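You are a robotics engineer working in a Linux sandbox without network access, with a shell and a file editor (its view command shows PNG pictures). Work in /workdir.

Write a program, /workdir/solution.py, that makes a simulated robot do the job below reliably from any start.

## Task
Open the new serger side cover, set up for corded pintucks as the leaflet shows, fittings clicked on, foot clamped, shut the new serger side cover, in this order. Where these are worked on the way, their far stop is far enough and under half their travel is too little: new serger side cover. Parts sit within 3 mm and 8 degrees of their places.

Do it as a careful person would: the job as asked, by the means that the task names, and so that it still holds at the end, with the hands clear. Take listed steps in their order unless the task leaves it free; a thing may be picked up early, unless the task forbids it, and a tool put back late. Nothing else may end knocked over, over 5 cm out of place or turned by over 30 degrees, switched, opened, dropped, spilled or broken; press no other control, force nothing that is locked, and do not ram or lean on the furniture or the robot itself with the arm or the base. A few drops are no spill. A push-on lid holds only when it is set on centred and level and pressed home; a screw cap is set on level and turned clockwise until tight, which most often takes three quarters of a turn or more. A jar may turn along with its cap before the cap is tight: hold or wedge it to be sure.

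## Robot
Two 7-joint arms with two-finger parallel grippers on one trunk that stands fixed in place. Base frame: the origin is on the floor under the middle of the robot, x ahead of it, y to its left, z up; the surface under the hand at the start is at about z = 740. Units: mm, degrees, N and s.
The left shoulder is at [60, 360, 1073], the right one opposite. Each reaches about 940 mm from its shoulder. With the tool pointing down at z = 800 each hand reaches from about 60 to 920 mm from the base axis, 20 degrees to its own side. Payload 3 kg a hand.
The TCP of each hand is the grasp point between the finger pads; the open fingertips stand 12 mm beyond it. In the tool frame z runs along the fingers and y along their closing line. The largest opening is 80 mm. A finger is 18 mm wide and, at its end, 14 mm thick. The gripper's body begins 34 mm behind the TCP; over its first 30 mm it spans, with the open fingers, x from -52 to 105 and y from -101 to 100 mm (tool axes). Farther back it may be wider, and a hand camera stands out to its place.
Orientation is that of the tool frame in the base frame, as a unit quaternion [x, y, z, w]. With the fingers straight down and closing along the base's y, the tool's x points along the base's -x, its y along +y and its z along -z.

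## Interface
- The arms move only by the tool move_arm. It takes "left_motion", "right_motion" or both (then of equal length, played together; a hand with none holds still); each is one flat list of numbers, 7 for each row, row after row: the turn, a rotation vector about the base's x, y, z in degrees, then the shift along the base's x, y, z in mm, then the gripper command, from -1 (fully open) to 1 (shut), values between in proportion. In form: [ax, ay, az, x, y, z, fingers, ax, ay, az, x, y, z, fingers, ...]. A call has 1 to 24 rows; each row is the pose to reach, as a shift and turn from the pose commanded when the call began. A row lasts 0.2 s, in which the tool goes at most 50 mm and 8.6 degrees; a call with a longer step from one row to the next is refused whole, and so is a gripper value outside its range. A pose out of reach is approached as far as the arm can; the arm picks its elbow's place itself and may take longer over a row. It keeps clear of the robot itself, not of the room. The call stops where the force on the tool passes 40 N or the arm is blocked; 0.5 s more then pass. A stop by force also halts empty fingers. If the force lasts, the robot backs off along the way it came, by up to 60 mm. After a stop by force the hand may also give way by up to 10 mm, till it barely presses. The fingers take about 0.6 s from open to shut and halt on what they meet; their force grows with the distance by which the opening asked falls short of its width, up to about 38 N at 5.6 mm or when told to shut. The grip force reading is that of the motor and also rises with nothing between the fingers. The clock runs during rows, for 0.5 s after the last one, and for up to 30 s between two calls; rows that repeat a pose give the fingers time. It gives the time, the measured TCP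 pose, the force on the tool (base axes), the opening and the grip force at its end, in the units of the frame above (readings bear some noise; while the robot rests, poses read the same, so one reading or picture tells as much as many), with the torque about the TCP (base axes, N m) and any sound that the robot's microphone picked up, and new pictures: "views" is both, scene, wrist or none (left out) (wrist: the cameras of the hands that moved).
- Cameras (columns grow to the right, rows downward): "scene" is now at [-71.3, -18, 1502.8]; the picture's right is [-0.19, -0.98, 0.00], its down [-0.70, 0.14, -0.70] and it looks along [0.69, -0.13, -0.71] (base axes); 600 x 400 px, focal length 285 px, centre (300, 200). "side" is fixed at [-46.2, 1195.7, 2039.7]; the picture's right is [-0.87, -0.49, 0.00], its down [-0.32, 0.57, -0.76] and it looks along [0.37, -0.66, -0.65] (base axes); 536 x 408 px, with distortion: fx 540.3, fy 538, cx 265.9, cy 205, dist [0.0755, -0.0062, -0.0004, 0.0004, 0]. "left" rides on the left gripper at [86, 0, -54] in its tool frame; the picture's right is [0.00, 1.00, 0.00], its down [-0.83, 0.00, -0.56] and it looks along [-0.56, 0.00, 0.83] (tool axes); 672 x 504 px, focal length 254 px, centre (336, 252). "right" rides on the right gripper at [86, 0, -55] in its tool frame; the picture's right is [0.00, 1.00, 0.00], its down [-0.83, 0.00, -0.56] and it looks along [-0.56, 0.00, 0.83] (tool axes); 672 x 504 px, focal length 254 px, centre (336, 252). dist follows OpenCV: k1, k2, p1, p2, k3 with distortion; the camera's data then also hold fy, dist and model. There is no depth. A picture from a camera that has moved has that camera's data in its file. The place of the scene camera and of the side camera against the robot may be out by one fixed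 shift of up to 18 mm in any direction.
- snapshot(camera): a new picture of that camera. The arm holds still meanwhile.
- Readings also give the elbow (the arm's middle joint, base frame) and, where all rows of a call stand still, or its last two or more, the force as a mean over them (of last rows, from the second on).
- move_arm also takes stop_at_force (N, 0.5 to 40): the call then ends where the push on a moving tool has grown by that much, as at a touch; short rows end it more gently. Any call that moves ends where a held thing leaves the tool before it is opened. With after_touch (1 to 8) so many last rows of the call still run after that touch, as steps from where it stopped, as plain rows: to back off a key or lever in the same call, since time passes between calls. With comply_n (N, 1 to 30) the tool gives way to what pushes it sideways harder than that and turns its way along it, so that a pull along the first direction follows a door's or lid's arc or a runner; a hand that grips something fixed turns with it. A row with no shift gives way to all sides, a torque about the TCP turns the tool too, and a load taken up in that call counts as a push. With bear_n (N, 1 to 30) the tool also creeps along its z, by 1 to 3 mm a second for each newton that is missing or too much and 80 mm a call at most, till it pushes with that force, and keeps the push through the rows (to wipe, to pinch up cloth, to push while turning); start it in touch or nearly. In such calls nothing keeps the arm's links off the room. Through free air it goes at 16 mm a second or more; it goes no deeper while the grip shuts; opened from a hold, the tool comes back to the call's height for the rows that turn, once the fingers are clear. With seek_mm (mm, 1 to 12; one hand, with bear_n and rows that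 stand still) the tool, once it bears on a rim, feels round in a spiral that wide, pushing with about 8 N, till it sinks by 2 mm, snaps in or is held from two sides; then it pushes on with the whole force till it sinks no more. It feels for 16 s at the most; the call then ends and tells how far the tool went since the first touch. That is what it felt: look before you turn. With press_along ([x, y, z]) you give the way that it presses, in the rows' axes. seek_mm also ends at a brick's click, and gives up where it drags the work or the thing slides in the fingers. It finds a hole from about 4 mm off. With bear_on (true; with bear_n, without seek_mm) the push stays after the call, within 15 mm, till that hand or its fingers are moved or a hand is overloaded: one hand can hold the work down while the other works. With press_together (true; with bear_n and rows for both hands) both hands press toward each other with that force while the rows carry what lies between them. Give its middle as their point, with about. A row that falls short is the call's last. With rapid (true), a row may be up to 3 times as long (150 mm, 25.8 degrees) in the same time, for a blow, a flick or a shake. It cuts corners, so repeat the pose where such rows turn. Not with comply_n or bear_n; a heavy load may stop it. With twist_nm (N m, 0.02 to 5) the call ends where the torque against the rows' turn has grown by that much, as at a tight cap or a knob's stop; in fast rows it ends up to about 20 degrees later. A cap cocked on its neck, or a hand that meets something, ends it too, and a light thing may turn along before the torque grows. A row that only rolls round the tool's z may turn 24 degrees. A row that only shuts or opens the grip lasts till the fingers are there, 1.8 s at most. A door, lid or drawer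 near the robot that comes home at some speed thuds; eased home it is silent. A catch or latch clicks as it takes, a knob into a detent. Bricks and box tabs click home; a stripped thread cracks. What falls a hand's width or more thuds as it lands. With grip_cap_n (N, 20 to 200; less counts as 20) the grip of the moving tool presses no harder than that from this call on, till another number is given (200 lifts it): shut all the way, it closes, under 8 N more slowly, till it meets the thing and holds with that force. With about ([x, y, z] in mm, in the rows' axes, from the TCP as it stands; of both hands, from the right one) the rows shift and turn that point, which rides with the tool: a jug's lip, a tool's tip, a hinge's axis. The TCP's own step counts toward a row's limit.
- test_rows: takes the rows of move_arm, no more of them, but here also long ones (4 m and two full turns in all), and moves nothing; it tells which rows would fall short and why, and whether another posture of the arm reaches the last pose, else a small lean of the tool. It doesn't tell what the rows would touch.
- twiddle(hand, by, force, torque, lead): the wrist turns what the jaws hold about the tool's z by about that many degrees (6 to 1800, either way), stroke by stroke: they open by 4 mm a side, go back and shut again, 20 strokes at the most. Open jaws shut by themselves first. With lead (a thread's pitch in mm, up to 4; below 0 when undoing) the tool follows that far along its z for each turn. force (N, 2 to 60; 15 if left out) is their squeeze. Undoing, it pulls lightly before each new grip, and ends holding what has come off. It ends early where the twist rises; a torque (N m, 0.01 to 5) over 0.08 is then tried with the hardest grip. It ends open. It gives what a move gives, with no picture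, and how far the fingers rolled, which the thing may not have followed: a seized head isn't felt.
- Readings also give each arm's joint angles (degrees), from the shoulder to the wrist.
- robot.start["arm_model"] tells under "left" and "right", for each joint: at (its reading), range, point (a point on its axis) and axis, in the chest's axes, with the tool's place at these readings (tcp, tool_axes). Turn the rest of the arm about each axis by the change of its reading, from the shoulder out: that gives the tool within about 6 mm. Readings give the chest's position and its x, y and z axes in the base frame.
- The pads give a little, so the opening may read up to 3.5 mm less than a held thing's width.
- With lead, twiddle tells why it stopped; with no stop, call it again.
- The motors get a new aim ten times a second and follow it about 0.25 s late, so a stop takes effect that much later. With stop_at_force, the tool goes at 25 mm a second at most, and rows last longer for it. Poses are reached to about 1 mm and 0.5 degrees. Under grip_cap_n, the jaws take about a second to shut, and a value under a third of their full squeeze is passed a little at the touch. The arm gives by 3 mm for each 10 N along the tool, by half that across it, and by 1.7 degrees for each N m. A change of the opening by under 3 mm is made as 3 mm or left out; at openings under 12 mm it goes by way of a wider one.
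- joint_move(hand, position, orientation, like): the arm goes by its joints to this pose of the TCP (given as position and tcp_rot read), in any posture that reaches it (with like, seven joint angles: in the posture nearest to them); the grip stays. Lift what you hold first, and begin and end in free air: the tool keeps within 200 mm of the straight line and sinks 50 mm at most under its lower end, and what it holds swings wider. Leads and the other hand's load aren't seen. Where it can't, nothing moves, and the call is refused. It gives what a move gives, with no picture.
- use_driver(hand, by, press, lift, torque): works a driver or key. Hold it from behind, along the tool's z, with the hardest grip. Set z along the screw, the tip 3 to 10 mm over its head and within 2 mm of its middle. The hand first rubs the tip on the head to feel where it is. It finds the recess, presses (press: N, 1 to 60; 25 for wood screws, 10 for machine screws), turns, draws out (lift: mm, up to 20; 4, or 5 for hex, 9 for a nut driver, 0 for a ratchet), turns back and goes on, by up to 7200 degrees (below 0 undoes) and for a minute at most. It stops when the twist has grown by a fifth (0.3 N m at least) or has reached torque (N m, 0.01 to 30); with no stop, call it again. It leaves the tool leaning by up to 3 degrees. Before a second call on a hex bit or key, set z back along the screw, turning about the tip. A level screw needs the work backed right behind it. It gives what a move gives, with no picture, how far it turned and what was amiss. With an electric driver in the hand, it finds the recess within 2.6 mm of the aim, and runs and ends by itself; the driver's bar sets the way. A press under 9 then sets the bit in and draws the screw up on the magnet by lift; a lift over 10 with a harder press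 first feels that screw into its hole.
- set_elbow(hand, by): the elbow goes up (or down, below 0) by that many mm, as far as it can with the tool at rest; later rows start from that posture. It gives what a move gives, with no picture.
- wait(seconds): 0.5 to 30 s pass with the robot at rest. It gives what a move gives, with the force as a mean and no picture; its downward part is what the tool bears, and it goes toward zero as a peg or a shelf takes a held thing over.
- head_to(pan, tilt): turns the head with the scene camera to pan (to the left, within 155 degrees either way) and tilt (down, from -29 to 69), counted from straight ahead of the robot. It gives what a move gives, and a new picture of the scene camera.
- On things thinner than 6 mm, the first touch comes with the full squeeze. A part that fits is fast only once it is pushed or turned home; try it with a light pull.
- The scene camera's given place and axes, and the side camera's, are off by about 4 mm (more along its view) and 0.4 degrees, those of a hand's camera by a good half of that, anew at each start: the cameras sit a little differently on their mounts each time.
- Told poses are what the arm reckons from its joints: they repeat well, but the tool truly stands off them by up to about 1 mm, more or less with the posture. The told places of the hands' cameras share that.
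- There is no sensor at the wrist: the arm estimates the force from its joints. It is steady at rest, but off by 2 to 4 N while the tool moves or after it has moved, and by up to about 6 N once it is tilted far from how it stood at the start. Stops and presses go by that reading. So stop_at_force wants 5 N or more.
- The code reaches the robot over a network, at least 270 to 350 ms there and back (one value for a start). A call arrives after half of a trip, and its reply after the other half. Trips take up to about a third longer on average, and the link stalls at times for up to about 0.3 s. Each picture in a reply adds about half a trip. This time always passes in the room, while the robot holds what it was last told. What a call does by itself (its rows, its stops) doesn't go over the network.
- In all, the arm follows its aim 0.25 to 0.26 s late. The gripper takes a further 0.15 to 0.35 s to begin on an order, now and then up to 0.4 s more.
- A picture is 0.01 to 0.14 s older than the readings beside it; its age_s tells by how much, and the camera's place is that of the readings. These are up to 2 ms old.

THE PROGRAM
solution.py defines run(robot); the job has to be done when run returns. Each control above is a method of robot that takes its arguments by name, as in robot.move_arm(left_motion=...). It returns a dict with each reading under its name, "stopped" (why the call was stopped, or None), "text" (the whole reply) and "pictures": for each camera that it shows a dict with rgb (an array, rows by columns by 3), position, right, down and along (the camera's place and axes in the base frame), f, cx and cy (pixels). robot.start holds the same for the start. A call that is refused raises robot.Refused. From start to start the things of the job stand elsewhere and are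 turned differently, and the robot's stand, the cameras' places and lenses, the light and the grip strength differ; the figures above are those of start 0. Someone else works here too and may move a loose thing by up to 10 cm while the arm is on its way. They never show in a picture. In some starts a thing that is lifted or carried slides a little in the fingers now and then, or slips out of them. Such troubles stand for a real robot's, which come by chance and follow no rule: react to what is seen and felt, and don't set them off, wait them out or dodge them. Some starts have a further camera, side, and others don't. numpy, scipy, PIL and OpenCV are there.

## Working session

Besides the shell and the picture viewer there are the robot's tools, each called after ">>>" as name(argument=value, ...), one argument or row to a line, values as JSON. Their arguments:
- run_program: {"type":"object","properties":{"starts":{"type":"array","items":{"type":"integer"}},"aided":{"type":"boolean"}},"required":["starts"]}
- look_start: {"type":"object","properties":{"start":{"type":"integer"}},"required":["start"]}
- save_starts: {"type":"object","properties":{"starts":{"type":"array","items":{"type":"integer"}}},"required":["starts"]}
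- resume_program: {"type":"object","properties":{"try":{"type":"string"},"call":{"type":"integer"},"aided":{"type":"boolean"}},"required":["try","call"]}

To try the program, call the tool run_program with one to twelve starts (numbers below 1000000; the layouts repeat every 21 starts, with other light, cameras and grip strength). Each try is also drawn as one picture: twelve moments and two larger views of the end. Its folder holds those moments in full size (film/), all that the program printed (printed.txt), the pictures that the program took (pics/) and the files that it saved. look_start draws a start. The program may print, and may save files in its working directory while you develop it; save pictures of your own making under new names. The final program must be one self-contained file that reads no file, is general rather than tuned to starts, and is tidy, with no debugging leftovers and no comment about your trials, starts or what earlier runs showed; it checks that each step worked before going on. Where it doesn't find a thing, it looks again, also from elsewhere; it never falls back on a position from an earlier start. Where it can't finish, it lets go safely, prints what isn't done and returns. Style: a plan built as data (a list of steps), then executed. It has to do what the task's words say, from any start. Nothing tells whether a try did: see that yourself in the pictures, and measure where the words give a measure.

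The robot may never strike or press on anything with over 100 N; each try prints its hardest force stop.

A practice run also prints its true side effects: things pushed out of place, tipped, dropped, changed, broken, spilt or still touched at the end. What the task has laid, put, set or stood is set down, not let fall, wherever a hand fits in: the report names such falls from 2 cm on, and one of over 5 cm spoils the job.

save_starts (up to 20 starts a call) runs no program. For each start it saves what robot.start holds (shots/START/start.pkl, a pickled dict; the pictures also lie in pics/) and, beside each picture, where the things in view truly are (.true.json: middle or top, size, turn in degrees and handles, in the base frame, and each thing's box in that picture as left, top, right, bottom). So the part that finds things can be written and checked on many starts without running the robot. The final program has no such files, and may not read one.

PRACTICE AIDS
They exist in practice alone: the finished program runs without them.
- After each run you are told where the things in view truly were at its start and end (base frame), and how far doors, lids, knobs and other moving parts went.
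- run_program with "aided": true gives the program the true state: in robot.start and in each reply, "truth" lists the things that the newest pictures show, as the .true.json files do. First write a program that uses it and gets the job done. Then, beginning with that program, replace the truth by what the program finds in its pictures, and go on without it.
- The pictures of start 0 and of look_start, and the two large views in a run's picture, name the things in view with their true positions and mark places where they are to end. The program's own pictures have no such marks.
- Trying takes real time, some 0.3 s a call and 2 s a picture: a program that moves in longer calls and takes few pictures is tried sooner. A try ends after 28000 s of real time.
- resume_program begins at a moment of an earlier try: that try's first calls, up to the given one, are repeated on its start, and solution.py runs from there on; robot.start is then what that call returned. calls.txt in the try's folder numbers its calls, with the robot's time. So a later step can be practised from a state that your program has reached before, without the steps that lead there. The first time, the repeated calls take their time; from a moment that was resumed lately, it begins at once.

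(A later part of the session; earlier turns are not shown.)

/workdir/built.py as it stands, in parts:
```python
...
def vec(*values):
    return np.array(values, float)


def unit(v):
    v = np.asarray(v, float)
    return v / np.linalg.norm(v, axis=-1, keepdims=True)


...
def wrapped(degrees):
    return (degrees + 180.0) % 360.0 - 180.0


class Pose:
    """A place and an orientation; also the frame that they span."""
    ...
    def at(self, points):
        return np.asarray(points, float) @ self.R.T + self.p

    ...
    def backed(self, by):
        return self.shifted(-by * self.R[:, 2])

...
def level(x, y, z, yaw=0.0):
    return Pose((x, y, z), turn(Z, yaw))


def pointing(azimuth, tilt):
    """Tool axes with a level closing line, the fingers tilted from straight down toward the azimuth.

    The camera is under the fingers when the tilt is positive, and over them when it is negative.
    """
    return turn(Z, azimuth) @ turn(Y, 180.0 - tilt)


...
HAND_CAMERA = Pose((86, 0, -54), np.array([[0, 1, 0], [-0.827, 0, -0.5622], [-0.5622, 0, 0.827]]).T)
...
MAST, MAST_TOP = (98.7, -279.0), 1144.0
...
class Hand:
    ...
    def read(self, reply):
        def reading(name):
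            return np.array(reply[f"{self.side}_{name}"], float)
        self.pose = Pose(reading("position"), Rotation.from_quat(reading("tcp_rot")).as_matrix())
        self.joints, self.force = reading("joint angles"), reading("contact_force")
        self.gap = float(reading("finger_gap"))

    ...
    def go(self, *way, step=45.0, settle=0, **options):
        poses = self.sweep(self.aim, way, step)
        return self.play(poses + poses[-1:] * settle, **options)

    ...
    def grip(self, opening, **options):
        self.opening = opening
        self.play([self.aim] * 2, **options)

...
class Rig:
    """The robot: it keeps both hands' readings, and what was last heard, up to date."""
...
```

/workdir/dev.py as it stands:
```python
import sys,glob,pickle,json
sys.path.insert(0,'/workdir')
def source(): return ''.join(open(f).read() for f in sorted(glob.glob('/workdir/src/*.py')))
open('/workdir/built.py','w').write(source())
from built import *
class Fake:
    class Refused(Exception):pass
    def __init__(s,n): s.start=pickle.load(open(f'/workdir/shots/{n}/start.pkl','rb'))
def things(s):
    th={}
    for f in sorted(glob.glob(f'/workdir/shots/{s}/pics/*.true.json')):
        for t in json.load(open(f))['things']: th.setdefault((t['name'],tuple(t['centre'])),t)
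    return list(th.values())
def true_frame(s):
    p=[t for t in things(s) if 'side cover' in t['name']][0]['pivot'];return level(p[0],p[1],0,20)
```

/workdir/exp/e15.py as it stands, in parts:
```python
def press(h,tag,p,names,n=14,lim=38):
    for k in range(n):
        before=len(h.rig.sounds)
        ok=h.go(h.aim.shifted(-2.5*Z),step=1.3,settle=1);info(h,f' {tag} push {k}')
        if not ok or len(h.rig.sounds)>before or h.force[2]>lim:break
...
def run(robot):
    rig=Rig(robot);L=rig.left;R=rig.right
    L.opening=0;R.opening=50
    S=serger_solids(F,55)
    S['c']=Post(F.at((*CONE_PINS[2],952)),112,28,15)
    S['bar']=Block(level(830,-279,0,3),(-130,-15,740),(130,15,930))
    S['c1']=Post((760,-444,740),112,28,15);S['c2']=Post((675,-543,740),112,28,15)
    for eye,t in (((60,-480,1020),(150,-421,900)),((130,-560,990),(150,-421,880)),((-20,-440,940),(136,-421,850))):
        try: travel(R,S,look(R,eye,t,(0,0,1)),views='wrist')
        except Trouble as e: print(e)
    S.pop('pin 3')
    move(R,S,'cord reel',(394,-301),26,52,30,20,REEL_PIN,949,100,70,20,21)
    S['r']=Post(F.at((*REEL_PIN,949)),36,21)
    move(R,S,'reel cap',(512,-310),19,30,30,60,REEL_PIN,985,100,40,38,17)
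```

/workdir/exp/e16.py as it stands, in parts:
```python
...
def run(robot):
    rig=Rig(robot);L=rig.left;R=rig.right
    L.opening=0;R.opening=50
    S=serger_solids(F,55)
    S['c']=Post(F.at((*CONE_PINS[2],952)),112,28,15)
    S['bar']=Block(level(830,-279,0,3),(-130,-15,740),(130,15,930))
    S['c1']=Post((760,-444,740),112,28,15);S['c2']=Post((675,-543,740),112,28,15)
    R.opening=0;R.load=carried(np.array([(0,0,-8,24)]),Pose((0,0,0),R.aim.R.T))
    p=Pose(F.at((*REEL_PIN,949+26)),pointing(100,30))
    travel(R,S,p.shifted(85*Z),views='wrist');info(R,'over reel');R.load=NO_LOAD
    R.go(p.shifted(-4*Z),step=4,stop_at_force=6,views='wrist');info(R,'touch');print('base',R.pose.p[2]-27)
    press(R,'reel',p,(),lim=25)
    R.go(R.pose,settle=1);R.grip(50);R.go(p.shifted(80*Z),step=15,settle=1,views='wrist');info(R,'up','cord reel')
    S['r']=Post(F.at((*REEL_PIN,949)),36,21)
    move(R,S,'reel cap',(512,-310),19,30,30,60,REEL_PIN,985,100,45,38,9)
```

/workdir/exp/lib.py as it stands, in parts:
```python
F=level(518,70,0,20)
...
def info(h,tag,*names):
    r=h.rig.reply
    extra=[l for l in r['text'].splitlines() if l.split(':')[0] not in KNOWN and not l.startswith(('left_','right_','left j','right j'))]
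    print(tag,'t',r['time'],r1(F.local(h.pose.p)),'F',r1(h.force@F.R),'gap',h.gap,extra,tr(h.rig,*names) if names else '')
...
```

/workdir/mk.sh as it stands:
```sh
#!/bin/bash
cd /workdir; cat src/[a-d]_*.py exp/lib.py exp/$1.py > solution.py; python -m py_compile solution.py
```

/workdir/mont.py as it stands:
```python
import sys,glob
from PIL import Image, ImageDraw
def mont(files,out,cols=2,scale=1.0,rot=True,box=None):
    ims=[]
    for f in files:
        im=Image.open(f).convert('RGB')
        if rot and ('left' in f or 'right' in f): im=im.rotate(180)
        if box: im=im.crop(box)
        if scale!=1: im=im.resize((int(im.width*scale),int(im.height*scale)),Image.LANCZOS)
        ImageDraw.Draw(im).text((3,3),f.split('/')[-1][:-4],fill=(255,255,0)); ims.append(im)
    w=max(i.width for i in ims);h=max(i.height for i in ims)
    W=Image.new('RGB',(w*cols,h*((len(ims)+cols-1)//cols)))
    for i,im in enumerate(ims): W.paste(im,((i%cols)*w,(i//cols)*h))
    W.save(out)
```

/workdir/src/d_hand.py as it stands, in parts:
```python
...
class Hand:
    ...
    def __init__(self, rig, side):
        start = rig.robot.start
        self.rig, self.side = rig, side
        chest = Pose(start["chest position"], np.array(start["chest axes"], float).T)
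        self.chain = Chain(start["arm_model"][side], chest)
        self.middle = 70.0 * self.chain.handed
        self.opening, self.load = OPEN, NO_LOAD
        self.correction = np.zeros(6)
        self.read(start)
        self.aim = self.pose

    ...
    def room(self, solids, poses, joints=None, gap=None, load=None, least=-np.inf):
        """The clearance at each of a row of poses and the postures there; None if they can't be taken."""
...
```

>>> resume_program(
  try="023_start0",
  call=181,
  aided=true,
)

```text
start 0: the program ran to its end; ended at 494 s after 21 calls; force stops 0; side effects: tuck mast is still touched; picture: runs/024_start0/film.png
truly, at the start (base frame, mm): new serger side cover middle [479.0, 31.0, 809.0], turned to -0.0 degrees (shut 0.0, open 55.0); corded tuck foot middle [593.0, 250.0, 764.0], turned -81.0 degrees; cone holder middle [605.0, -250.0, 762.0], turned -110.0 degrees; serger cone middle [760.0, -444.0, 796.0], turned -95.0 degrees; cone holder middle [587.0, -406.0, 762.0], turned -95.0 degrees; serger cone middle [675.0, -543.0, 796.0], turned -88.0 degrees; cone holder middle [547.0, -521.0, 762.0], turned -95.0 degrees; serger cone middle [663.0, -399.0, 796.0], turned -106.0 degrees; cord reel middle [394.0, -301.0, 758.0], turned -106.0 degrees; pintuck guide middle [605.0, 200.0, 763.0], turned -81.0 degrees; reel cap middle [512.0, -310.0, 746.0], turned -103.0 degrees; thread bar middle [830.0, -279.0, 840.0], turned -177.0 degrees; new serger stitch length dial middle [622.0, -233.0, 962.0], turned to 90.0 degrees (shut 0.0, open 180.0); new serger hem selector middle [571.0, -182.0, 964.0], slid to -0.0 (shut 0.0, open 14.0); new serger presser foot lever middle [491.0, 98.0, 912.0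], turned to 0.0 degrees (shut 0.0, open 50.0); new serger speed slider middle [526.0, -50.0, 959.0], slid to 0.0 (shut 0.0, open 20.0)
truly, at the end (base frame, mm): new serger side cover middle [461.0, 79.0, 806.0], turned to 55.0 degrees (shut 0.0, open 55.0); corded tuck foot middle [514.0, -7.0, 859.0], turned -71.0 degrees; cone holder middle [605.0, -250.0, 762.0], turned -110.0 degrees; serger cone middle [420.0, -560.0, 796.0], turned -95.0 degrees; cone holder middle [772.0, -194.0, 971.0], turned 30.0 degrees; serger cone middle [468.0, -640.0, 796.0], turned -88.0 degrees; cone holder middle [547.0, -521.0, 762.0], turned -95.0 degrees; serger cone middle [772.0, -196.0, 1009.0], turned 20.0 degrees; cord reel middle [686.0, -230.0, 967.0], turned -26.0 degrees; pintuck guide middle [470.0, -18.0, 856.0], turned -70.0 degrees; reel cap middle [685.0, -230.0, 991.0], turned -63.0 degrees; thread bar middle [746.0, -153.0, 1199.0], turned 180.0 degrees; new serger stitch length dial middle [622.0, -233.0, 962.0], turned to 90.0 degrees (shut 0.0, open 180.0); new serger hem selector middle [571.0, -182.0, 964.0], slid to -0.0 (shut 0.0, open 14.0); new serger speed slider middle [526.0, -50.0, 959.0], slid to 0.0 (shut 0.0, open 20.0); new serger presser foot lever middle [496.0, 100.0, 900.0], turned to 50.0 degrees (shut 0.0, open 50.0)
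truly, parts that move: new serger side cover turns from 0 (shut) to 55 (open) degrees: -0 at the start, -0 to 55 on the way, 55 at the end; new serger stitch length dial turns from 0 (shut) to 180 (open) degrees: 90 at the start, 90 to 90 on the way, 90 at the end; new serger hem selector slides from 0 (shut) to 14 (open) mm: -0 at the start, -0 to -0 on the way, -0 at the end; new serger presser foot lever turns from 0 (shut) to 50 (open) degrees: 0 at the start, 0 to 50 on the way, 50 at the end; new serger speed slider slides from 0 (shut) to 20 (open) mm: 0 at the start, 0 to 0 on the way, 0 at the end; new serger threading door turns from 0 (shut) to 85 (open) degrees: -0 at the start, -0 to -0 on the way, -0 at the end; new serger seam width dial turns from 0 (shut) to 180 (open) degrees: 0 at the start, 0 to 0 on the way, 0 at the end; new serger differential feed lever turns from -15 (shut) to 38 (open) degrees: -0 at the start, -0 to -0 on the way, -0 at the end
  way 1 q [31.4, 44.7, -55.4, 103.9, 44.4, 55.8, -42.6] dq [ 0.  0. -0.  0.  0. -0.  0.] off [-0.3, -0.3, -0.3]
  way 1 q [30.4, 51.5, -49.3, 86.8, 42.5, 61.4, -28.6] dq [ 0. -0.  0.  0. -0. -0.  0.] off [-0.1, 0.9, -1.0]
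  way 1 q [112.6, -98.5, -104.8, 100.5, -12.3, 26.8, -94.8] dq [-1. -3.  1. -0. -6.  0.  4.] off [0.3, 0.4, -1.0]
before t 472.6 [102.1, -458.9, 854.4] F [-1.5, 0.5, 1.5] gap 30.0 [] 
grip t 478.0 [134.0, -428.7, 845.0] F [-3.6, -0.4, 1.4] gap 5.3 [] [('thread bar', [174.4, -435.9, 840.0], -177.0, 1)]
lift t 482.3 [133.8, -429.4, 920.6] F [-2.1, 0.2, -2.3] gap 5.3 [] [('thread bar', [174.4, -435.9, 915.0], -177.0, 0)]
  way 3 q [112.6, -50.4, -79.5, 115.2, 22.8, 11.6, -74.3] dq [ 0. -0.  0.  0.  1. -0. -1.] off [-0.4, 0.3, -0.3]
over t 488.2 [98.5, -278.6, 1264.7] F [-1.5, -0.5, 0.0] gap 5.3 [] [('thread bar', [138.0, -287.5, 1259.0], 180.0, 0)]
near t 490.3 [98.9, -279.2, 1243.9] F [-2.4, 0.4, 1.1] gap 5.3 [] [('thread bar', [138.9, -287.9, 1239.0], 180.0, 0)]
touch t 493.9 [98.0, -278.6, 1204.6] F [-4.3, 0.9, 3.4] gap 5.3 ["stopped in row 12 (right hand): the force on the tool changed by as much as was asked; the commanded pose now lies on the row's line, as far along as the tool got"] [('thread bar', [138.0, -287.5, 1199.0], 180.0, 0)]
depth 35.40000000000009
```

```bash
cd /workdir && tail -n 1 runs/024_start0/calls.txt; python - <<'E'
s=open('exp/e15.py').read()
s=s[:s.index('    for eye,t in')]
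s+='''    R.opening=0
    R.go(R.pose,settle=1);R.grip(30,views='both');info(R,'open','thread bar')
    R.go(R.aim.backed(35),step=10,settle=1,views='both');info(R,'off','thread bar')
    g=lambda az:Pose(F.at((*MAST,1190)),pointing(az,78))
    R.go(g(60).backed(35),g(20).backed(35),g(-20).backed(35),settle=1,views='both');info(R,'before','thread bar')
    R.go(g(-20),step=8,stop_at_force=8,settle=2,views='wrist');R.grip(0,views='wrist');info(R,'grip','thread bar')
    for az in (10,40,70,90):
        R.go(g(az),step=8,settle=2,stop_at_force=20,views='both');info(R,f'turn {az}','thread bar')
    press(R,'bar',None,(),lim=38)
    R.go(R.pose,settle=1);R.grip(30);R.go(R.aim.backed(45),step=10,settle=1,views='both');info(R,'off','thread bar')
'''
open('exp/e18.py','w').write(s)
E
./mk.sh e18
```

```text
202 493.9 s move_arm
```

>>> resume_program(
  try="024_start0",
  call=202,
  aided=true,
)

```text
start 0: the program ran to its end; ended at 530 s after 16 calls; force stops 0; side effects: none; picture: runs/025_start0/film.png
truly, at the start (base frame, mm): new serger side cover middle [479.0, 31.0, 809.0], turned to -0.0 degrees (shut 0.0, open 55.0); corded tuck foot middle [593.0, 250.0, 764.0], turned -81.0 degrees; cone holder middle [605.0, -250.0, 762.0], turned -110.0 degrees; serger cone middle [760.0, -444.0, 796.0], turned -95.0 degrees; cone holder middle [587.0, -406.0, 762.0], turned -95.0 degrees; serger cone middle [675.0, -543.0, 796.0], turned -88.0 degrees; cone holder middle [547.0, -521.0, 762.0], turned -95.0 degrees; serger cone middle [663.0, -399.0, 796.0], turned -106.0 degrees; cord reel middle [394.0, -301.0, 758.0], turned -106.0 degrees; pintuck guide middle [605.0, 200.0, 763.0], turned -81.0 degrees; reel cap middle [512.0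, -310.0, 746.0], turned -103.0 degrees; thread bar middle [830.0, -279.0, 840.0], turned -177.0 degrees; new serger stitch length dial middle [622.0, -233.0, 962.0], turned to 90.0 degrees (shut 0.0, open 180.0); new serger hem selector middle [571.0, -182.0, 964.0], slid to -0.0 (shut 0.0, open 14.0); new serger presser foot lever middle [491.0, 98.0, 912.0], turned to 0.0 degrees (shut 0.0, open 50.0); new serger speed slider middle [526.0, -50.0, 959.0], slid to 0.0 (shut 0.0, open 20.0)
truly, at the end (base frame, mm): new serger side cover middle [461.0, 79.0, 806.0], turned to 55.0 degrees (shut 0.0, open 55.0); corded tuck foot middle [514.0, -7.0, 859.0], turned -71.0 degrees; cone holder middle [605.0, -250.0, 762.0], turned -110.0 degrees; serger cone middle [420.0, -560.0, 796.0], turned -97.0 degrees; cone holder middle [772.0, -194.0, 971.0], turned 30.0 degrees; serger cone middle [468.0, -640.0, 796.0], turned -88.0 degrees; cone holder middle [547.0, -521.0, 762.0], turned -95.0 degrees; serger cone middle [772.0, -196.0, 1009.0], turned 20.0 degrees; cord reel middle [686.0, -230.0, 967.0], turned -26.0 degrees; pintuck guide middle [470.0, -18.0, 856.0], turned -70.0 degrees; reel cap middle [685.0, -230.0, 991.0], turned -63.0 degrees; thread bar middle [693.0, -120.0, 1198.0], turned -80.0 degrees; new serger stitch length dial middle [622.0, -233.0, 962.0], turned to 90.0 degrees (shut 0.0, open 180.0); new serger hem selector middle [571.0, -182.0, 964.0], slid to -0.0 (shut 0.0, open 14.0); new serger presser foot lever middle [496.0, 100.0, 900.0], turned to 50.0 degrees (shut 0.0, open 50.0); new serger speed slider middle [526.0, -50.0, 959.0], slid to 0.0 (shut 0.0, open 20.0)
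truly, parts that move: new serger side cover turns from 0 (shut) to 55 (open) degrees: -0 at the start, -0 to 55 on the way, 55 at the end; new serger stitch length dial turns from 0 (shut) to 180 (open) degrees: 90 at the start, 90 to 90 on the way, 90 at the end; new serger hem selector slides from 0 (shut) to 14 (open) mm: -0 at the start, -0 to -0 on the way, -0 at the end; new serger presser foot lever turns from 0 (shut) to 50 (open) degrees: 0 at the start, 0 to 50 on the way, 50 at the end; new serger speed slider slides from 0 (shut) to 20 (open) mm: 0 at the start, 0 to 0 on the way, 0 at the end; new serger threading door turns from 0 (shut) to 85 (open) degrees: -0 at the start, -0 to -0 on the way, -0 at the end; new serger power switch turns from -12 (shut) to 12 (open) degrees: -12 at the start, -12 to -12 on the way, -12 at the end; new serger handwheel turns from 0 (shut) to 360 (open) degrees: 0 at the start, 0 to 0 on the way, 0 at the end
open t 496.9 [99.1, -278.9, 1205.3] F [-1.5, -0.2, 1.5] gap 30.4 [] [('thread bar', [137.0, -287.2, 1199.0], 180.0, 0)]
off t 499.1 [72.5, -301.1, 1212.1] F [-1.3, -0.3, 0.9] gap 30.4 [] [('thread bar', [137.0, -287.2, 1199.0], 180.0, 0)]
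before t 505.0 [73.4, -257.6, 1197.5] F [-2.7, -0.7, 0.6] gap 30.4 [] [('thread bar', [137.0, -287.2, 1199.0], 180.0, 0)]
grip t 509.9 [99.5, -279.6, 1190.1] F [-4.1, 1.5, -0.4] gap 5.3 [] [('thread bar', [137.0, -287.2, 1199.0], 180.0, 0)]
turn 10 t 512.2 [99.7, -278.6, 1190.1] F [-2.0, 3.0, 2.4] gap 5.3 [] [('thread bar', [136.0, -266.6, 1200.0], -150.0, 0)]
turn 40 t 514.6 [99.8, -277.8, 1189.6] F [-1.9, 6.1, 1.8] gap 5.3 [] [('thread bar', [127.0, -250.5, 1200.0], -124.0, 0)]
turn 70 t 517.2 [99.4, -277.0, 1190.2] F [-2.0, 3.6, 3.2] gap 5.3 [] [('thread bar', [111.4, -240.6, 1200.0], -98.0, 0)]
turn 90 t 519.4 [98.7, -276.1, 1189.9] F [-3.2, 3.8, 0.6] gap 5.3 [] [('thread bar', [99.5, -238.4, 1200.0], -80.0, 0)]
 bar push 0 t 521.2 [98.7, -276.1, 1189.6] F [-1.3, 4.1, 5.0] gap 5.3 [] 
 bar push 1 t 522.7 [98.7, -276.1, 1189.4] F [-2.8, 4.3, 12.6] gap 5.3 [] 
 bar push 2 t 524.3 [98.5, -275.9, 1188.5] F [-1.6, 4.9, 15.7] gap 5.3 ['heard: snap'] 
off t 529.9 [84.2, -317.4, 1197.4] F [-1.3, 0.0, 0.6] gap 30.0 [] [('thread bar', [99.5, -238.4, 1198.0], -80.0, 0)]
```

```bash
cd /workdir
python - <<'E'
from dev import *
for s in range(21):
    st=Fake(s).start;P=st['pictures']
    print(s,np.round(st['left_position']),np.round(st['right_position']),np.round(st['chest position']),st['head pan, tilt'],{k:(round(P[k]['f']),P[k]['rgb'].shape[:2],'dist' in P[k]) for k in P if k!='side'},'side' in P)
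print(st.keys(),P['left'].keys())
E
```

```text
0 [ 542.  184. 1225.] [ 549. -338. 1184.] [   0.    0. 1073.] [-11.0, 45.4] {'scene': (285, (400, 600), False), 'right': (254, (504, 672), False), 'left': (254, (504, 672), False)} True
1 [ 525.  176. 1232.] [ 512. -255. 1237.] [   0.    0. 1073.] [-7.6, 43.4] {'scene': (296, (400, 600), False), 'right': (254, (504, 672), False), 'left': (254, (504, 672), False)} True
2 [ 516.  197. 1243.] [ 440. -283. 1269.] [   0.   -0. 1073.] [-9.3, 43.3] {'scene': (243, (400, 600), False), 'right': (254, (504, 672), False), 'left': (254, (504, 672), False)} True
3 [ 596.  259. 1181.] [ 606. -252. 1234.] [   0.   -0. 1073.] [-10.6, 46.5] {'scene': (303, (400, 600), False), 'right': (254, (504, 672), False), 'left': (254, (504, 672), False)} True
4 [ 664.  193. 1205.] [ 510. -329. 1240.] [  -0.    0. 1073.] [-13.7, 45.5] {'scene': (302, (400, 600), False), 'right': (254, (504, 672), False), 'left': (254, (504, 672), False)} True
5 [ 623.  284. 1255.] [ 589. -230. 1194.] [  -0.    0. 1073.] [-8.3, 47.6] {'scene': (256, (400, 600), False), 'right': (254, (504, 672), False), 'left': (254, (504, 672), False)} True
6 [ 557.   71. 1234.] [ 450. -392. 1188.] [  -0.    0. 1073.] [-17.8, 44.0] {'scene': (270, (400, 600), False), 'right': (254, (504, 672), False), 'left': (254, (504, 672), False)} True
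7 [ 586.  138. 1250.] [ 545. -310. 1248.] [  -0.   -0. 1073.] [0.7, 51.5] {'scene': (299, (400, 600), False), 'right': (254, (504, 672), False), 'left': (254, (504, 672), False)} True
8 [ 519.  190. 1212.] [ 459. -158. 1287.] [  -0.   -0. 1073.] [-5.6, 45.1] {'scene': (301, (400, 600), False), 'right': (254, (504, 672), False), 'left': (254, (504, 672), False)} True
9 [ 605.  244. 1193.] [ 569. -232. 1280.] [   0.   -0. 1073.] [-4.8, 44.5] {'scene': (260, (400, 600), False), 'right': (254, (504, 672), False), 'left': (254, (504, 672), False)} True
10 [ 475.  100. 1286.] [ 430. -283. 1183.] [  -0.    0. 1073.] [-8.6, 45.3] {'scene': (268, (400, 600), False), 'right': (254, (504, 672), False), 'left': (254, (504, 672), False)} True
11 [ 595.  141. 1232.] [ 561. -404. 1236.] [  -0.   -0. 1073.] [-14.5, 44.7] {'scene': (260, (400, 600), False), 'right': (254, (504, 672), False), 'left': (254, (504, 672), False)} True
12 [ 484.   36. 1288.] [ 576. -395. 1278.] [   0.   -0. 1073.] [-14.3, 46.8] {'scene': (284, (400, 600), False), 'right': (254, (504, 672), False), 'left': (254, (504, 672), False)} True
13 [ 609.  312. 1244.] [ 538. -156. 1254.] [   0.   -0. 1073.] [-1.8, 40.8] {'scene': (262, (400, 600), False), 'right': (254, (504, 672), False), 'left': (254, (504, 672), False)} True
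14 [ 628.  292. 1203.] [ 615. -264. 1241.] [  -0.    0. 1073.] [-5.0, 44.0] {'scene': (245, (400, 600), False), 'right': (254, (504, 672), False), 'left': (254, (504, 672), False)} True
15 [ 591.  253. 1260.] [ 576. -182. 1282.] [   0.    0. 1073.] [0.4, 44.0] {'scene': (265, (400, 600), False), 'right': (254, (504, 672), False), 'left': (254, (504, 672), False)} True
16 [ 519.  194. 1227.] [ 521. -285. 1210.] [   0.    0. 1073.] [-11.8, 46.6] {'scene': (265, (400, 600), False), 'right': (254, (504, 672), False), 'left': (254, (504, 672), False)} True
17 [ 607.  137. 1251.] [ 527. -375. 1279.] [   0.    0. 1073.] [-9.4, 40.3] {'scene': (265, (400, 600), False), 'right': (254, (504, 672), False), 'left': (254, (504, 672), False)} True
18 [ 557.  224. 1190.] [ 497. -221. 1286.] [  -0.    0. 1073.] [1.9, 44.0] {'scene': (285, (400, 600), False), 'right': (254, (504, 672), False), 'left': (254, (504, 672), False)} True
19 [ 481.   64. 1289.] [ 423. -374. 1216.] [   0.   -0. 1073.] [-11.1, 49.4] {'scene': (271, (400, 600), False), 'right': (254, (504, 672), False), 'left': (254, (504, 672), False)} True
20 [ 604.  203. 1206.] [ 514. -264. 1229.] [  -0.    0. 1073.] [-4.3, 43.0] {'scene': (262, (400, 600), False), 'right': (254, (504, 672), False), 'left': (254, (504, 672), False)} True
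dict_keys(['stopped', 'text', 'time', 'left_position', 'left_tcp_rot', 'left_contact_force', 'left_moment', 'left_finger_gap', 'left_grip_force', 'left_joint angles', 'left_elbow', 'right_position', 'right_tcp_rot', 'right_contact_force', 'right_moment', 'right_finger_gap', 'right_grip_force', 'right_joint angles', 'right_elbow', 'chest position', 'chest axes', 'head pan, tilt', 'pictures', 'arm_model']) dict_keys(['position', 'right', 'down', 'along', 'f', 'cx', 'cy', 'age_s', 'rgb'])
```

```bash
cd /workdir && python - <<'E'
from mont import *
mont([f'shots/{s}/pics/000_right.png' for s in (1,2,5,13,17,19)],'v/a.png',cols=2,scale=1.0,box=(0,60,672,504))
E
```

```text
(no output)
```

View /workdir/v/a.png

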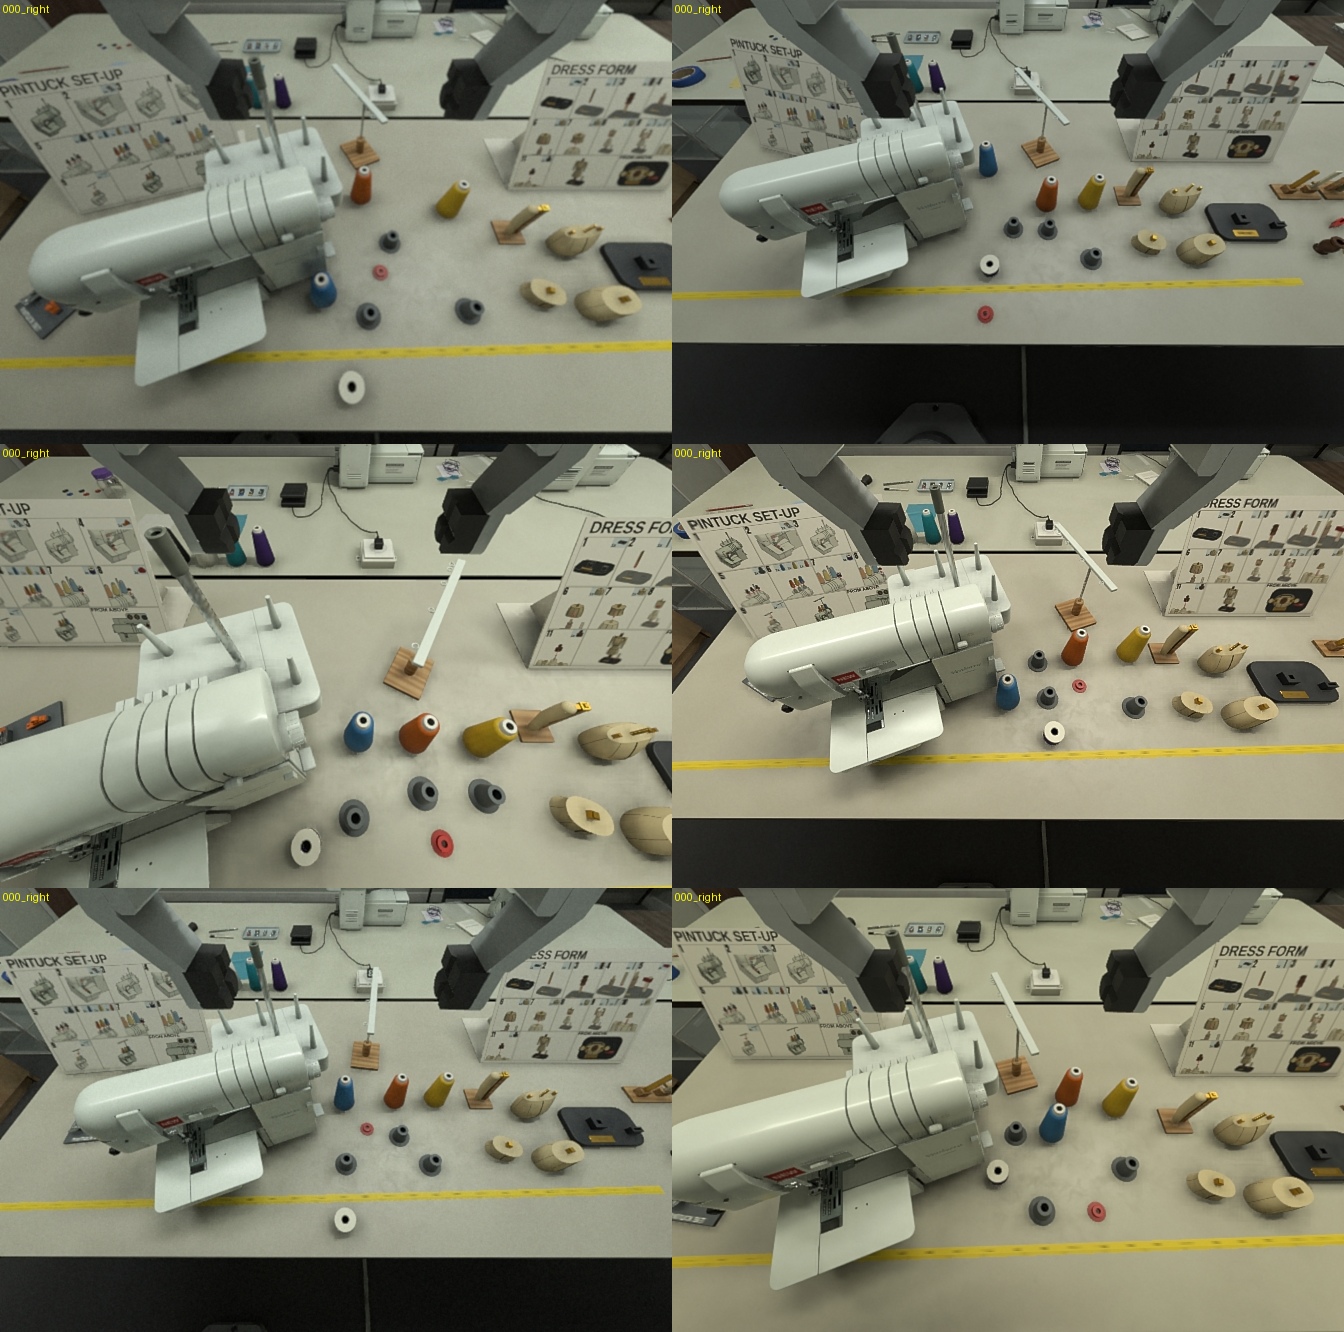

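```bash
cd /workdir && cat > exp/e19.py <<'E'


SURVEY={"left":[(430,330,1220,-10,8),(380,90,1200,15,22),(620,440,1200,-70,10),(680,230,1240,20,-22),(520,300,1270,-130,-5)],
        "right":[(430,-450,1220,5,8),(380,-190,1200,-5,22),(620,-620,1200,70,10),(680,-380,1240,-30,-22),(520,-420,1270,130,-5)]}
HOME={"left":(400,380,1250,0,0),"right":(400,-450,1250,0,0)}
def P(x,y,z,a,t): return Pose((x,y,z),pointing(a,t))
def run(robot):
    import pickle
    rig=Rig(robot);out=[]
    for h in (rig.left,rig.right): h.go(P(*HOME[h.side]))
    for h in (rig.left,rig.right):
        for s in SURVEY[h.side]:
            ok=h.go(P(*s),settle=2,views='wrist')
            if not ok: print(h.side,s,rig.halt)
            out.append((h.side,h.pose.p,h.pose.R,h.gap,h.joints))
        h.go(P(*HOME[h.side]))
    print(np.round(rig.left.joints),np.round(rig.right.joints))
    pickle.dump(out,open('poses.pkl','wb'))
E
./mk.sh e19
```

```text
(no output)
```

>>> run_program(
  starts=[0,13],
)

```text
start 0: the program ran to its end; ended at 48 s after 14 calls; force stops 0; side effects: none; picture: runs/026_start0/film.png
truly, at the start (base frame, mm): new serger side cover middle [479.0, 31.0, 809.0], turned to -0.0 degrees (shut 0.0, open 55.0); corded tuck foot middle [593.0, 250.0, 764.0], turned -81.0 degrees; cone holder middle [605.0, -250.0, 762.0], turned -110.0 degrees; serger cone middle [760.0, -444.0, 796.0], turned -95.0 degrees; cone holder middle [587.0, -406.0, 762.0], turned -95.0 degrees; serger cone middle [675.0, -543.0, 796.0], turned -88.0 degrees; cone holder middle [547.0, -521.0, 762.0], turned -95.0 degrees; serger cone middle [663.0, -399.0, 796.0], turned -106.0 degrees; cord reel middle [394.0, -301.0, 758.0], turned -106.0 degrees; pintuck guide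 middle [605.0, 200.0, 763.0], turned -81.0 degrees; reel cap middle [512.0, -310.0, 746.0], turned -103.0 degrees; thread bar middle [830.0, -279.0, 840.0], turned -177.0 degrees; new serger stitch length dial middle [622.0, -233.0, 962.0], turned to 90.0 degrees (shut 0.0, open 180.0); new serger hem selector middle [571.0, -182.0, 964.0], slid to -0.0 (shut 0.0, open 14.0); new serger presser foot lever middle [491.0, 98.0, 912.0], turned to 0.0 degrees (shut 0.0, open 50.0); new serger speed slider middle [526.0, -50.0, 959.0], slid to 0.0 (shut 0.0, open 20.0)
truly, at the end (base frame, mm): new serger side cover middle [479.0, 31.0, 809.0], turned to -0.0 degrees (shut 0.0, open 55.0); corded tuck foot middle [593.0, 250.0, 764.0], turned -81.0 degrees; cone holder middle [605.0, -250.0, 762.0], turned -110.0 degrees; serger cone middle [760.0, -444.0, 796.0], turned -95.0 degrees; cone holder middle [587.0, -406.0, 762.0], turned -95.0 degrees; serger cone middle [675.0, -543.0, 796.0], turned -88.0 degrees; cone holder middle [547.0, -521.0, 762.0], turned -95.0 degrees; serger cone middle [663.0, -399.0, 796.0], turned -106.0 degrees; cord reel middle [394.0, -301.0, 758.0], turned -106.0 degrees; pintuck guide middle [605.0, 200.0, 763.0], turned -81.0 degrees; reel cap middle [512.0, -310.0, 746.0], turned -103.0 degrees; thread bar middle [830.0, -279.0, 840.0], turned -177.0 degrees; new serger stitch length dial middle [622.0, -233.0, 962.0], turned to 90.0 degrees (shut 0.0, open 180.0); new serger hem selector middle [571.0, -182.0, 964.0], slid to -0.0 (shut 0.0, open 14.0)
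truly, parts that move: new serger side cover turns from 0 (shut) to 55 (open) degrees: -0 at the start, -0 to -0 on the way, -0 at the end; new serger stitch length dial turns from 0 (shut) to 180 (open) degrees: 90 at the start, 90 to 90 on the way, 90 at the end; new serger hem selector slides from 0 (shut) to 14 (open) mm: -0 at the start, -0 to -0 on the way, -0 at the end; new serger presser foot lever turns from 0 (shut) to 50 (open) degrees: 0 at the start, 0 to 0 on the way, 0 at the end; new serger speed slider slides from 0 (shut) to 20 (open) mm: 0 at the start, 0 to 0 on the way, 0 at the end; new serger threading door turns from 0 (shut) to 85 (open) degrees: -0 at the start, -0 to -0 on the way, -0 at the end; new serger needle bar slides from 0 (shut) to 14 (open) mm: -0 at the start, -0 to -0 on the way, -0 at the end; new serger presser bar slides from 0 (shut) to 7 (open) mm: 0 at the start, 0 to 0 on the way, 0 at the end
left (680, 230, 1240, 20, -22) left hand out of reach, approached as far as the arm can: row 12 (row 12: the arm is stretched; short by 16.0 mm and 6.0 degrees)
[ -1. -38.  -2. 128.  -1.  90.  -2.] [  5. -38. -13. 127.  -8.  90.  -6.]

start 13: the program ran to its end; ended at 51 s after 14 calls; force stops 0; side effects: none; picture: runs/026_start13/film.png
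truly, at the start (base frame, mm): new serger side cover middle [579.0, 131.0, 809.0], turned to -0.0 degrees (shut 0.0, open 55.0); corded tuck foot middle [728.0, 442.0, 764.0], turned -117.0 degrees; cone holder middle [664.0, -247.0, 762.0], turned -81.0 degrees; serger cone middle [773.0, -318.0, 796.0], turned -92.0 degrees; cone holder middle [758.0, -230.0, 762.0], turned -108.0 degrees; serger cone middle [783.0, -460.0, 796.0], turned -92.0 degrees; cone holder middle [643.0, -440.0, 762.0], turned -65.0 degrees; serger cone middle [662.0, -155.0, 796.0], turned -109.0 degrees; cord reel middle [583.0, -250.0, 758.0], turned -100.0 degrees; pintuck guide middle [708.0, 395.0, 763.0], turned -117.0 degrees; reel cap middle [696.0, -326.0, 746.0], turned -85.0 degrees; thread bar middle [949.0, -327.0, 840.0], turned -159.0 degrees; new serger hem selector middle [671.0, -82.0, 964.0], slid to -0.0 (shut 0.0, open 14.0); new serger stitch length dial middle [722.0, -133.0, 962.0], turned to 90.0 degrees (shut 0.0, open 180.0); new serger presser foot lever middle [591.0, 198.0, 912.0], turned to 0.0 degrees (shut 0.0, open 50.0); new serger speed slider middle [626.0, 50.0, 959.0], slid to 0.0 (shut 0.0, open 20.0)
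truly, at the end (base frame, mm): new serger side cover middle [579.0, 131.0, 809.0], turned to -0.0 degrees (shut 0.0, open 55.0); corded tuck foot middle [728.0, 442.0, 764.0], turned -117.0 degrees; cone holder middle [664.0, -247.0, 762.0], turned -81.0 degrees; serger cone middle [773.0, -318.0, 796.0], turned -92.0 degrees; cone holder middle [758.0, -230.0, 762.0], turned -108.0 degrees; serger cone middle [783.0, -460.0, 796.0], turned -92.0 degrees; cone holder middle [643.0, -440.0, 762.0], turned -65.0 degrees; serger cone middle [662.0, -155.0, 796.0], turned -109.0 degrees; cord reel middle [583.0, -250.0, 758.0], turned -100.0 degrees; pintuck guide middle [708.0, 395.0, 763.0], turned -117.0 degrees; reel cap middle [696.0, -326.0, 746.0], turned -85.0 degrees; thread bar middle [949.0, -327.0, 840.0], turned -159.0 degrees; new serger presser foot lever middle [591.0, 198.0, 912.0], turned to 0.0 degrees (shut 0.0, open 50.0)
truly, parts that move: new serger side cover turns from 0 (shut) to 55 (open) degrees: -0 at the start, -0 to -0 on the way, -0 at the end; new serger hem selector slides from 0 (shut) to 14 (open) mm: -0 at the start, -0 to -0 on the way, -0 at the end; new serger stitch length dial turns from 0 (shut) to 180 (open) degrees: 90 at the start, 90 to 90 on the way, 90 at the end; new serger presser foot lever turns from 0 (shut) to 50 (open) degrees: 0 at the start, 0 to 0 on the way, 0 at the end; new serger speed slider slides from 0 (shut) to 20 (open) mm: 0 at the start, 0 to 0 on the way, 0 at the end; new serger needle bar slides from 0 (shut) to 14 (open) mm: -0 at the start, -0 to -0 on the way, -0 at the end; new serger presser bar slides from 0 (shut) to 7 (open) mm: 0 at the start, 0 to 0 on the way, 0 at the end
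left (680, 230, 1240, 20, -22) left hand out of reach, approached as far as the arm can: row 12 (row 12: the arm is stretched; short by 15.0 mm and 6.0 degrees)
[ -9. -38.   4. 128.   2.  91.  -6.] [ 10. -38. -17. 126. -10.  91.  -3.]
```

```bash
cd /workdir; ls runs/026_start13 runs/026_start13/pics | tr '\n' ' '; python - <<'E'
from mont import *
import glob
fs=[f for f in sorted(glob.glob('runs/026_start13/pics/*.png')) if '000' not in f]
mont(fs,'v/a.png',cols=3,scale=0.66)
E
```

```text
runs/026_start13: calls.txt film film.png pics poses.pkl printed.txt solution.py  runs/026_start13/pics: 000_left.json 000_left.png 000_right.json 000_right.png 000_scene.json 000_scene.png 000_side.json 000_side.png 004_left.json 004_left.png 005_left.json 005_left.png 007_left.json 007_left.png 008_left.json 008_left.png 010_left.json 010_left.png 013_right.json 013_right.png 015_right.json 015_right.png 016_right.json 016_right.png 018_right.json 018_right.png 019_right.json 019_right.png 
```

View /workdir/v/a.png

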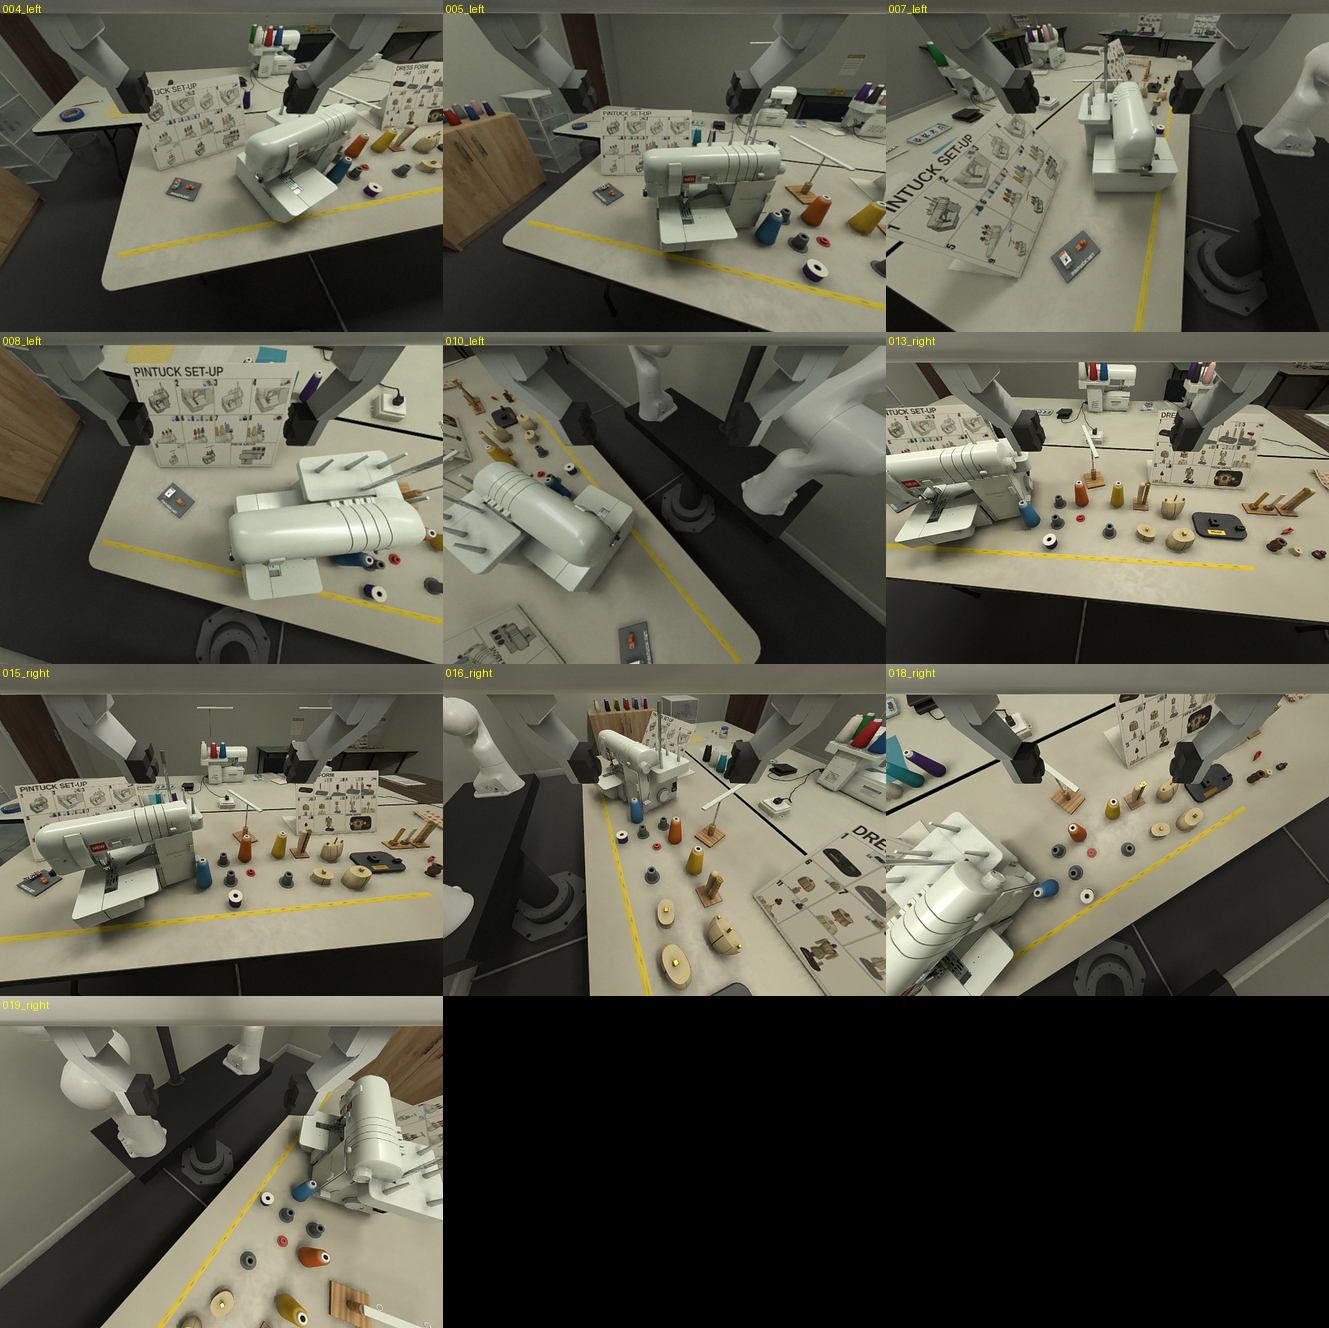

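```bash
cd /workdir && cat > src/e_eye.py <<'E'


# ---------------------------------------------------------------- seeing

HUES = {"red": (0, 14), "orange": (18, 13), "wood": (29, 11), "yellow": (49, 12), "blue": (206, 22), "purple": (275, 35)}


class View:
    """A picture from a hand's camera."""

    def __init__(self, hand, picture):
        axes = np.array([picture[name] for name in ("right", "down", "along")], float).T
        self.hand, self.told = hand, Pose(picture["position"], Rotation.from_matrix(axes).as_matrix())
        self.pose, self.tool = self.told @ hand.correction, hand.pose
        self.focal, self.centre = picture["f"], vec(picture["cx"], picture["cy"]) - 0.5
        self.raw = np.asarray(picture["rgb"], np.uint8)
        self.clear = self.uncovered(hand.gap)
        shown = self.raw[self.clear][::7].astype(np.float32)
        sums = shown.sum(1)
        self.rgb = self.raw / np.median(shown[sums >= np.percentile(sums, 75)], axis=0)
        self.channels = {}

    def uncovered(self, gap):
        """Where the hand's own fingers and body don't hide the room."""
        mask = np.ones(self.raw.shape[:2], np.uint8)
        pieces = [corners((-20, -40, -40), (21, 40, -33))]
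        for side in (1, -1):
            pad = corners((-10, -1, -7), (10, 15, 13))
            shank = np.vstack([corners((-11, 4, -7), (11, 15, -5)), corners((-12, 10, -36), (12, 29, -30))])
            pieces += [(piece + (0, gap / 2, 0)) * (1, side, 1) for piece in (pad, shank)]
        for piece in pieces:
            local = HAND_CAMERA.local(piece)
            pixels = local[:, :2] / local[:, 2:] * self.focal + self.centre
            cv2.fillConvexPoly(mask, cv2.convexHull(pixels.round().astype(np.int32)), 0)
        mask[int(self.centre[1] + 0.8 * self.focal):] = 0
        return cv2.erode(mask, np.ones((5, 5), np.uint8)) > 0

    def project(self, points):
        """The pixels of points; those behind the camera fall far outside the picture."""
        local = self.pose.local(points)
        depth = local[..., 2:]
        return np.where(depth > 10, local[..., :2] / np.maximum(depth, 10) * self.focal + self.centre, -1e4)

    def rays(self, pixels, pose=None):
        flat = (np.asarray(pixels, float) - self.centre) / self.focal
        return unit(np.concatenate([flat, np.ones_like(flat[..., :1])], -1) @ (pose or self.pose).R.T)

    def at_height(self, pixels, z):
        rays = self.rays(pixels)
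        return self.pose.p + rays * (z - self.pose.p[2]) / np.minimum(rays[..., 2:], -1e-3)

    def shows(self, pixels):
        column, row = np.round(pixels[..., 0]).astype(int), np.round(pixels[..., 1]).astype(int)
        rows, columns = self.clear.shape
        inside = (column >= 1) & (column < columns - 1) & (row >= 1) & (row < rows - 1)
        return inside & self.clear[np.clip(row, 0, rows - 1), np.clip(column, 0, columns - 1)]


def corners(low, high):
    return np.array([(x, y, z) for x in (low[0], high[0]) for y in (low[1], high[1]) for z in (low[2], high[2])], float)
E
sed -i 's/self.correction = np.zeros(6)/self.correction = Pose((0, 0, 0))/' src/d_hand.py
cat > t_col.py <<'E'
from dev import *
from collections import defaultdict
D=defaultdict(list)
for s in range(21):
    rig=Rig(Fake(s));F=true_frame(s)
    for h in (rig.left,rig.right):
        v=View(h,rig.robot.start['pictures'][h.side])
        hsv=cv2.cvtColor(cv2.GaussianBlur(v.rgb.astype(np.float32),(3,3),0),cv2.COLOR_RGB2HSV)
        if s==13 and h.side=='right':
            im=v.raw.copy();im[~v.clear]//=2;im[~v.clear,0]+=60;cv2.imwrite('v/a.png',im[::-1,::-1,::-1])
        seen={(t['name'],tuple(t['centre'])) for t in json.load(open(f'shots/{s}/pics/000_{h.side}.true.json'))['things']}
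        for t in things(s):
            if (t['name'],tuple(t['centre'])) not in seen: continue
            c=np.array(t['centre']);n=t['name']
            if h.side=='left' and n not in('pintuck guide',): continue
            if n=='thread bar': c=level(*c[:2],750,t['yaw']+180).at((-65,-6.5,0));n='wood'
            elif n=='reel cap': c=c+(-12,0,-3)
            elif n=='cone holder': c=c+(-15,0,-8)
            elif n=='cord reel': c=c+(-20,0,0)
            elif n=='serger cone': c=c-(15,0,0)
            elif n!='pintuck guide': continue
            p=v.project(c)
            if not v.shows(p): continue
            x=hsv[int(round(p[1])),int(round(p[0]))].copy()
            if n=='serger cone': n+=' '+('blue' if x[0]>100 else 'yellow' if x[0]>34 else 'orange')
            if x[0]>330:x[0]-=360
            D[n].append(x)
        if h.side=='right':
            p=v.project(F.at((-34,-65,952)))
            if v.shows(p):
                x=hsv[int(round(p[1])),int(round(p[0]))].copy();x[0]=wrapped(x[0]);D['label'].append(x)
            p=v.project(F.at((-200,-450,740)))
            if v.shows(p): D['table'].append(hsv[int(round(p[1])),int(round(p[0]))])
for n,x in D.items():
    x=np.array(x);print(n,len(x),*[np.round(np.percentile(x[:,k],[0,15,50,85,100]),d) for k,d in ((0,0),(1,2),(2,2))])
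E
python t_col.py
```

```text
pintuck guide 41 [ 12.  19.  22. 198. 213.] [0.05 0.05 0.53 0.75 0.87] [0.47 0.56 0.79 1.02 1.3 ]
cone holder 63 [ 72. 162. 189. 211. 239.] [0.01 0.03 0.06 0.09 0.13] [0.17 0.21 0.26 0.36 0.47]
serger cone orange 21 [22. 23. 24. 24. 25.] [0.79 0.8  0.83 0.86 0.89] [0.42 0.49 0.51 0.52 0.54]
serger cone yellow 21 [42. 44. 46. 47. 48.] [0.76 0.78 0.8  0.83 0.87] [0.52 0.53 0.56 0.59 0.62]
serger cone blue 21 [207. 208. 209. 210. 211.] [0.61 0.63 0.64 0.66 0.68] [0.35 0.41 0.43 0.45 0.49]
reel cap 20 [-6. -3. -1.  1. 11.] [0.12 0.34 0.52 0.64 0.71] [0.54 0.65 0.69 0.79 0.85]
wood 21 [27. 28. 29. 30. 31.] [0.39 0.39 0.41 0.43 0.47] [0.7  0.76 0.8  0.85 0.9 ]
label 18 [-172. -153.    5.   92.  156.] [0.03 0.03 0.07 0.44 0.7 ] [0.27 0.31 0.38 0.47 0.54]
table 21 [  1.   9.  27. 286. 324.] [0.01 0.01 0.01 0.03 0.04] [0.84 0.93 0.97 1.01 1.05]
cord reel 19 [-24.  21. 250. 309. 330.] [0.   0.01 0.03 0.08 0.26] [0.25 0.34 0.7  1.02 1.2 ]
```

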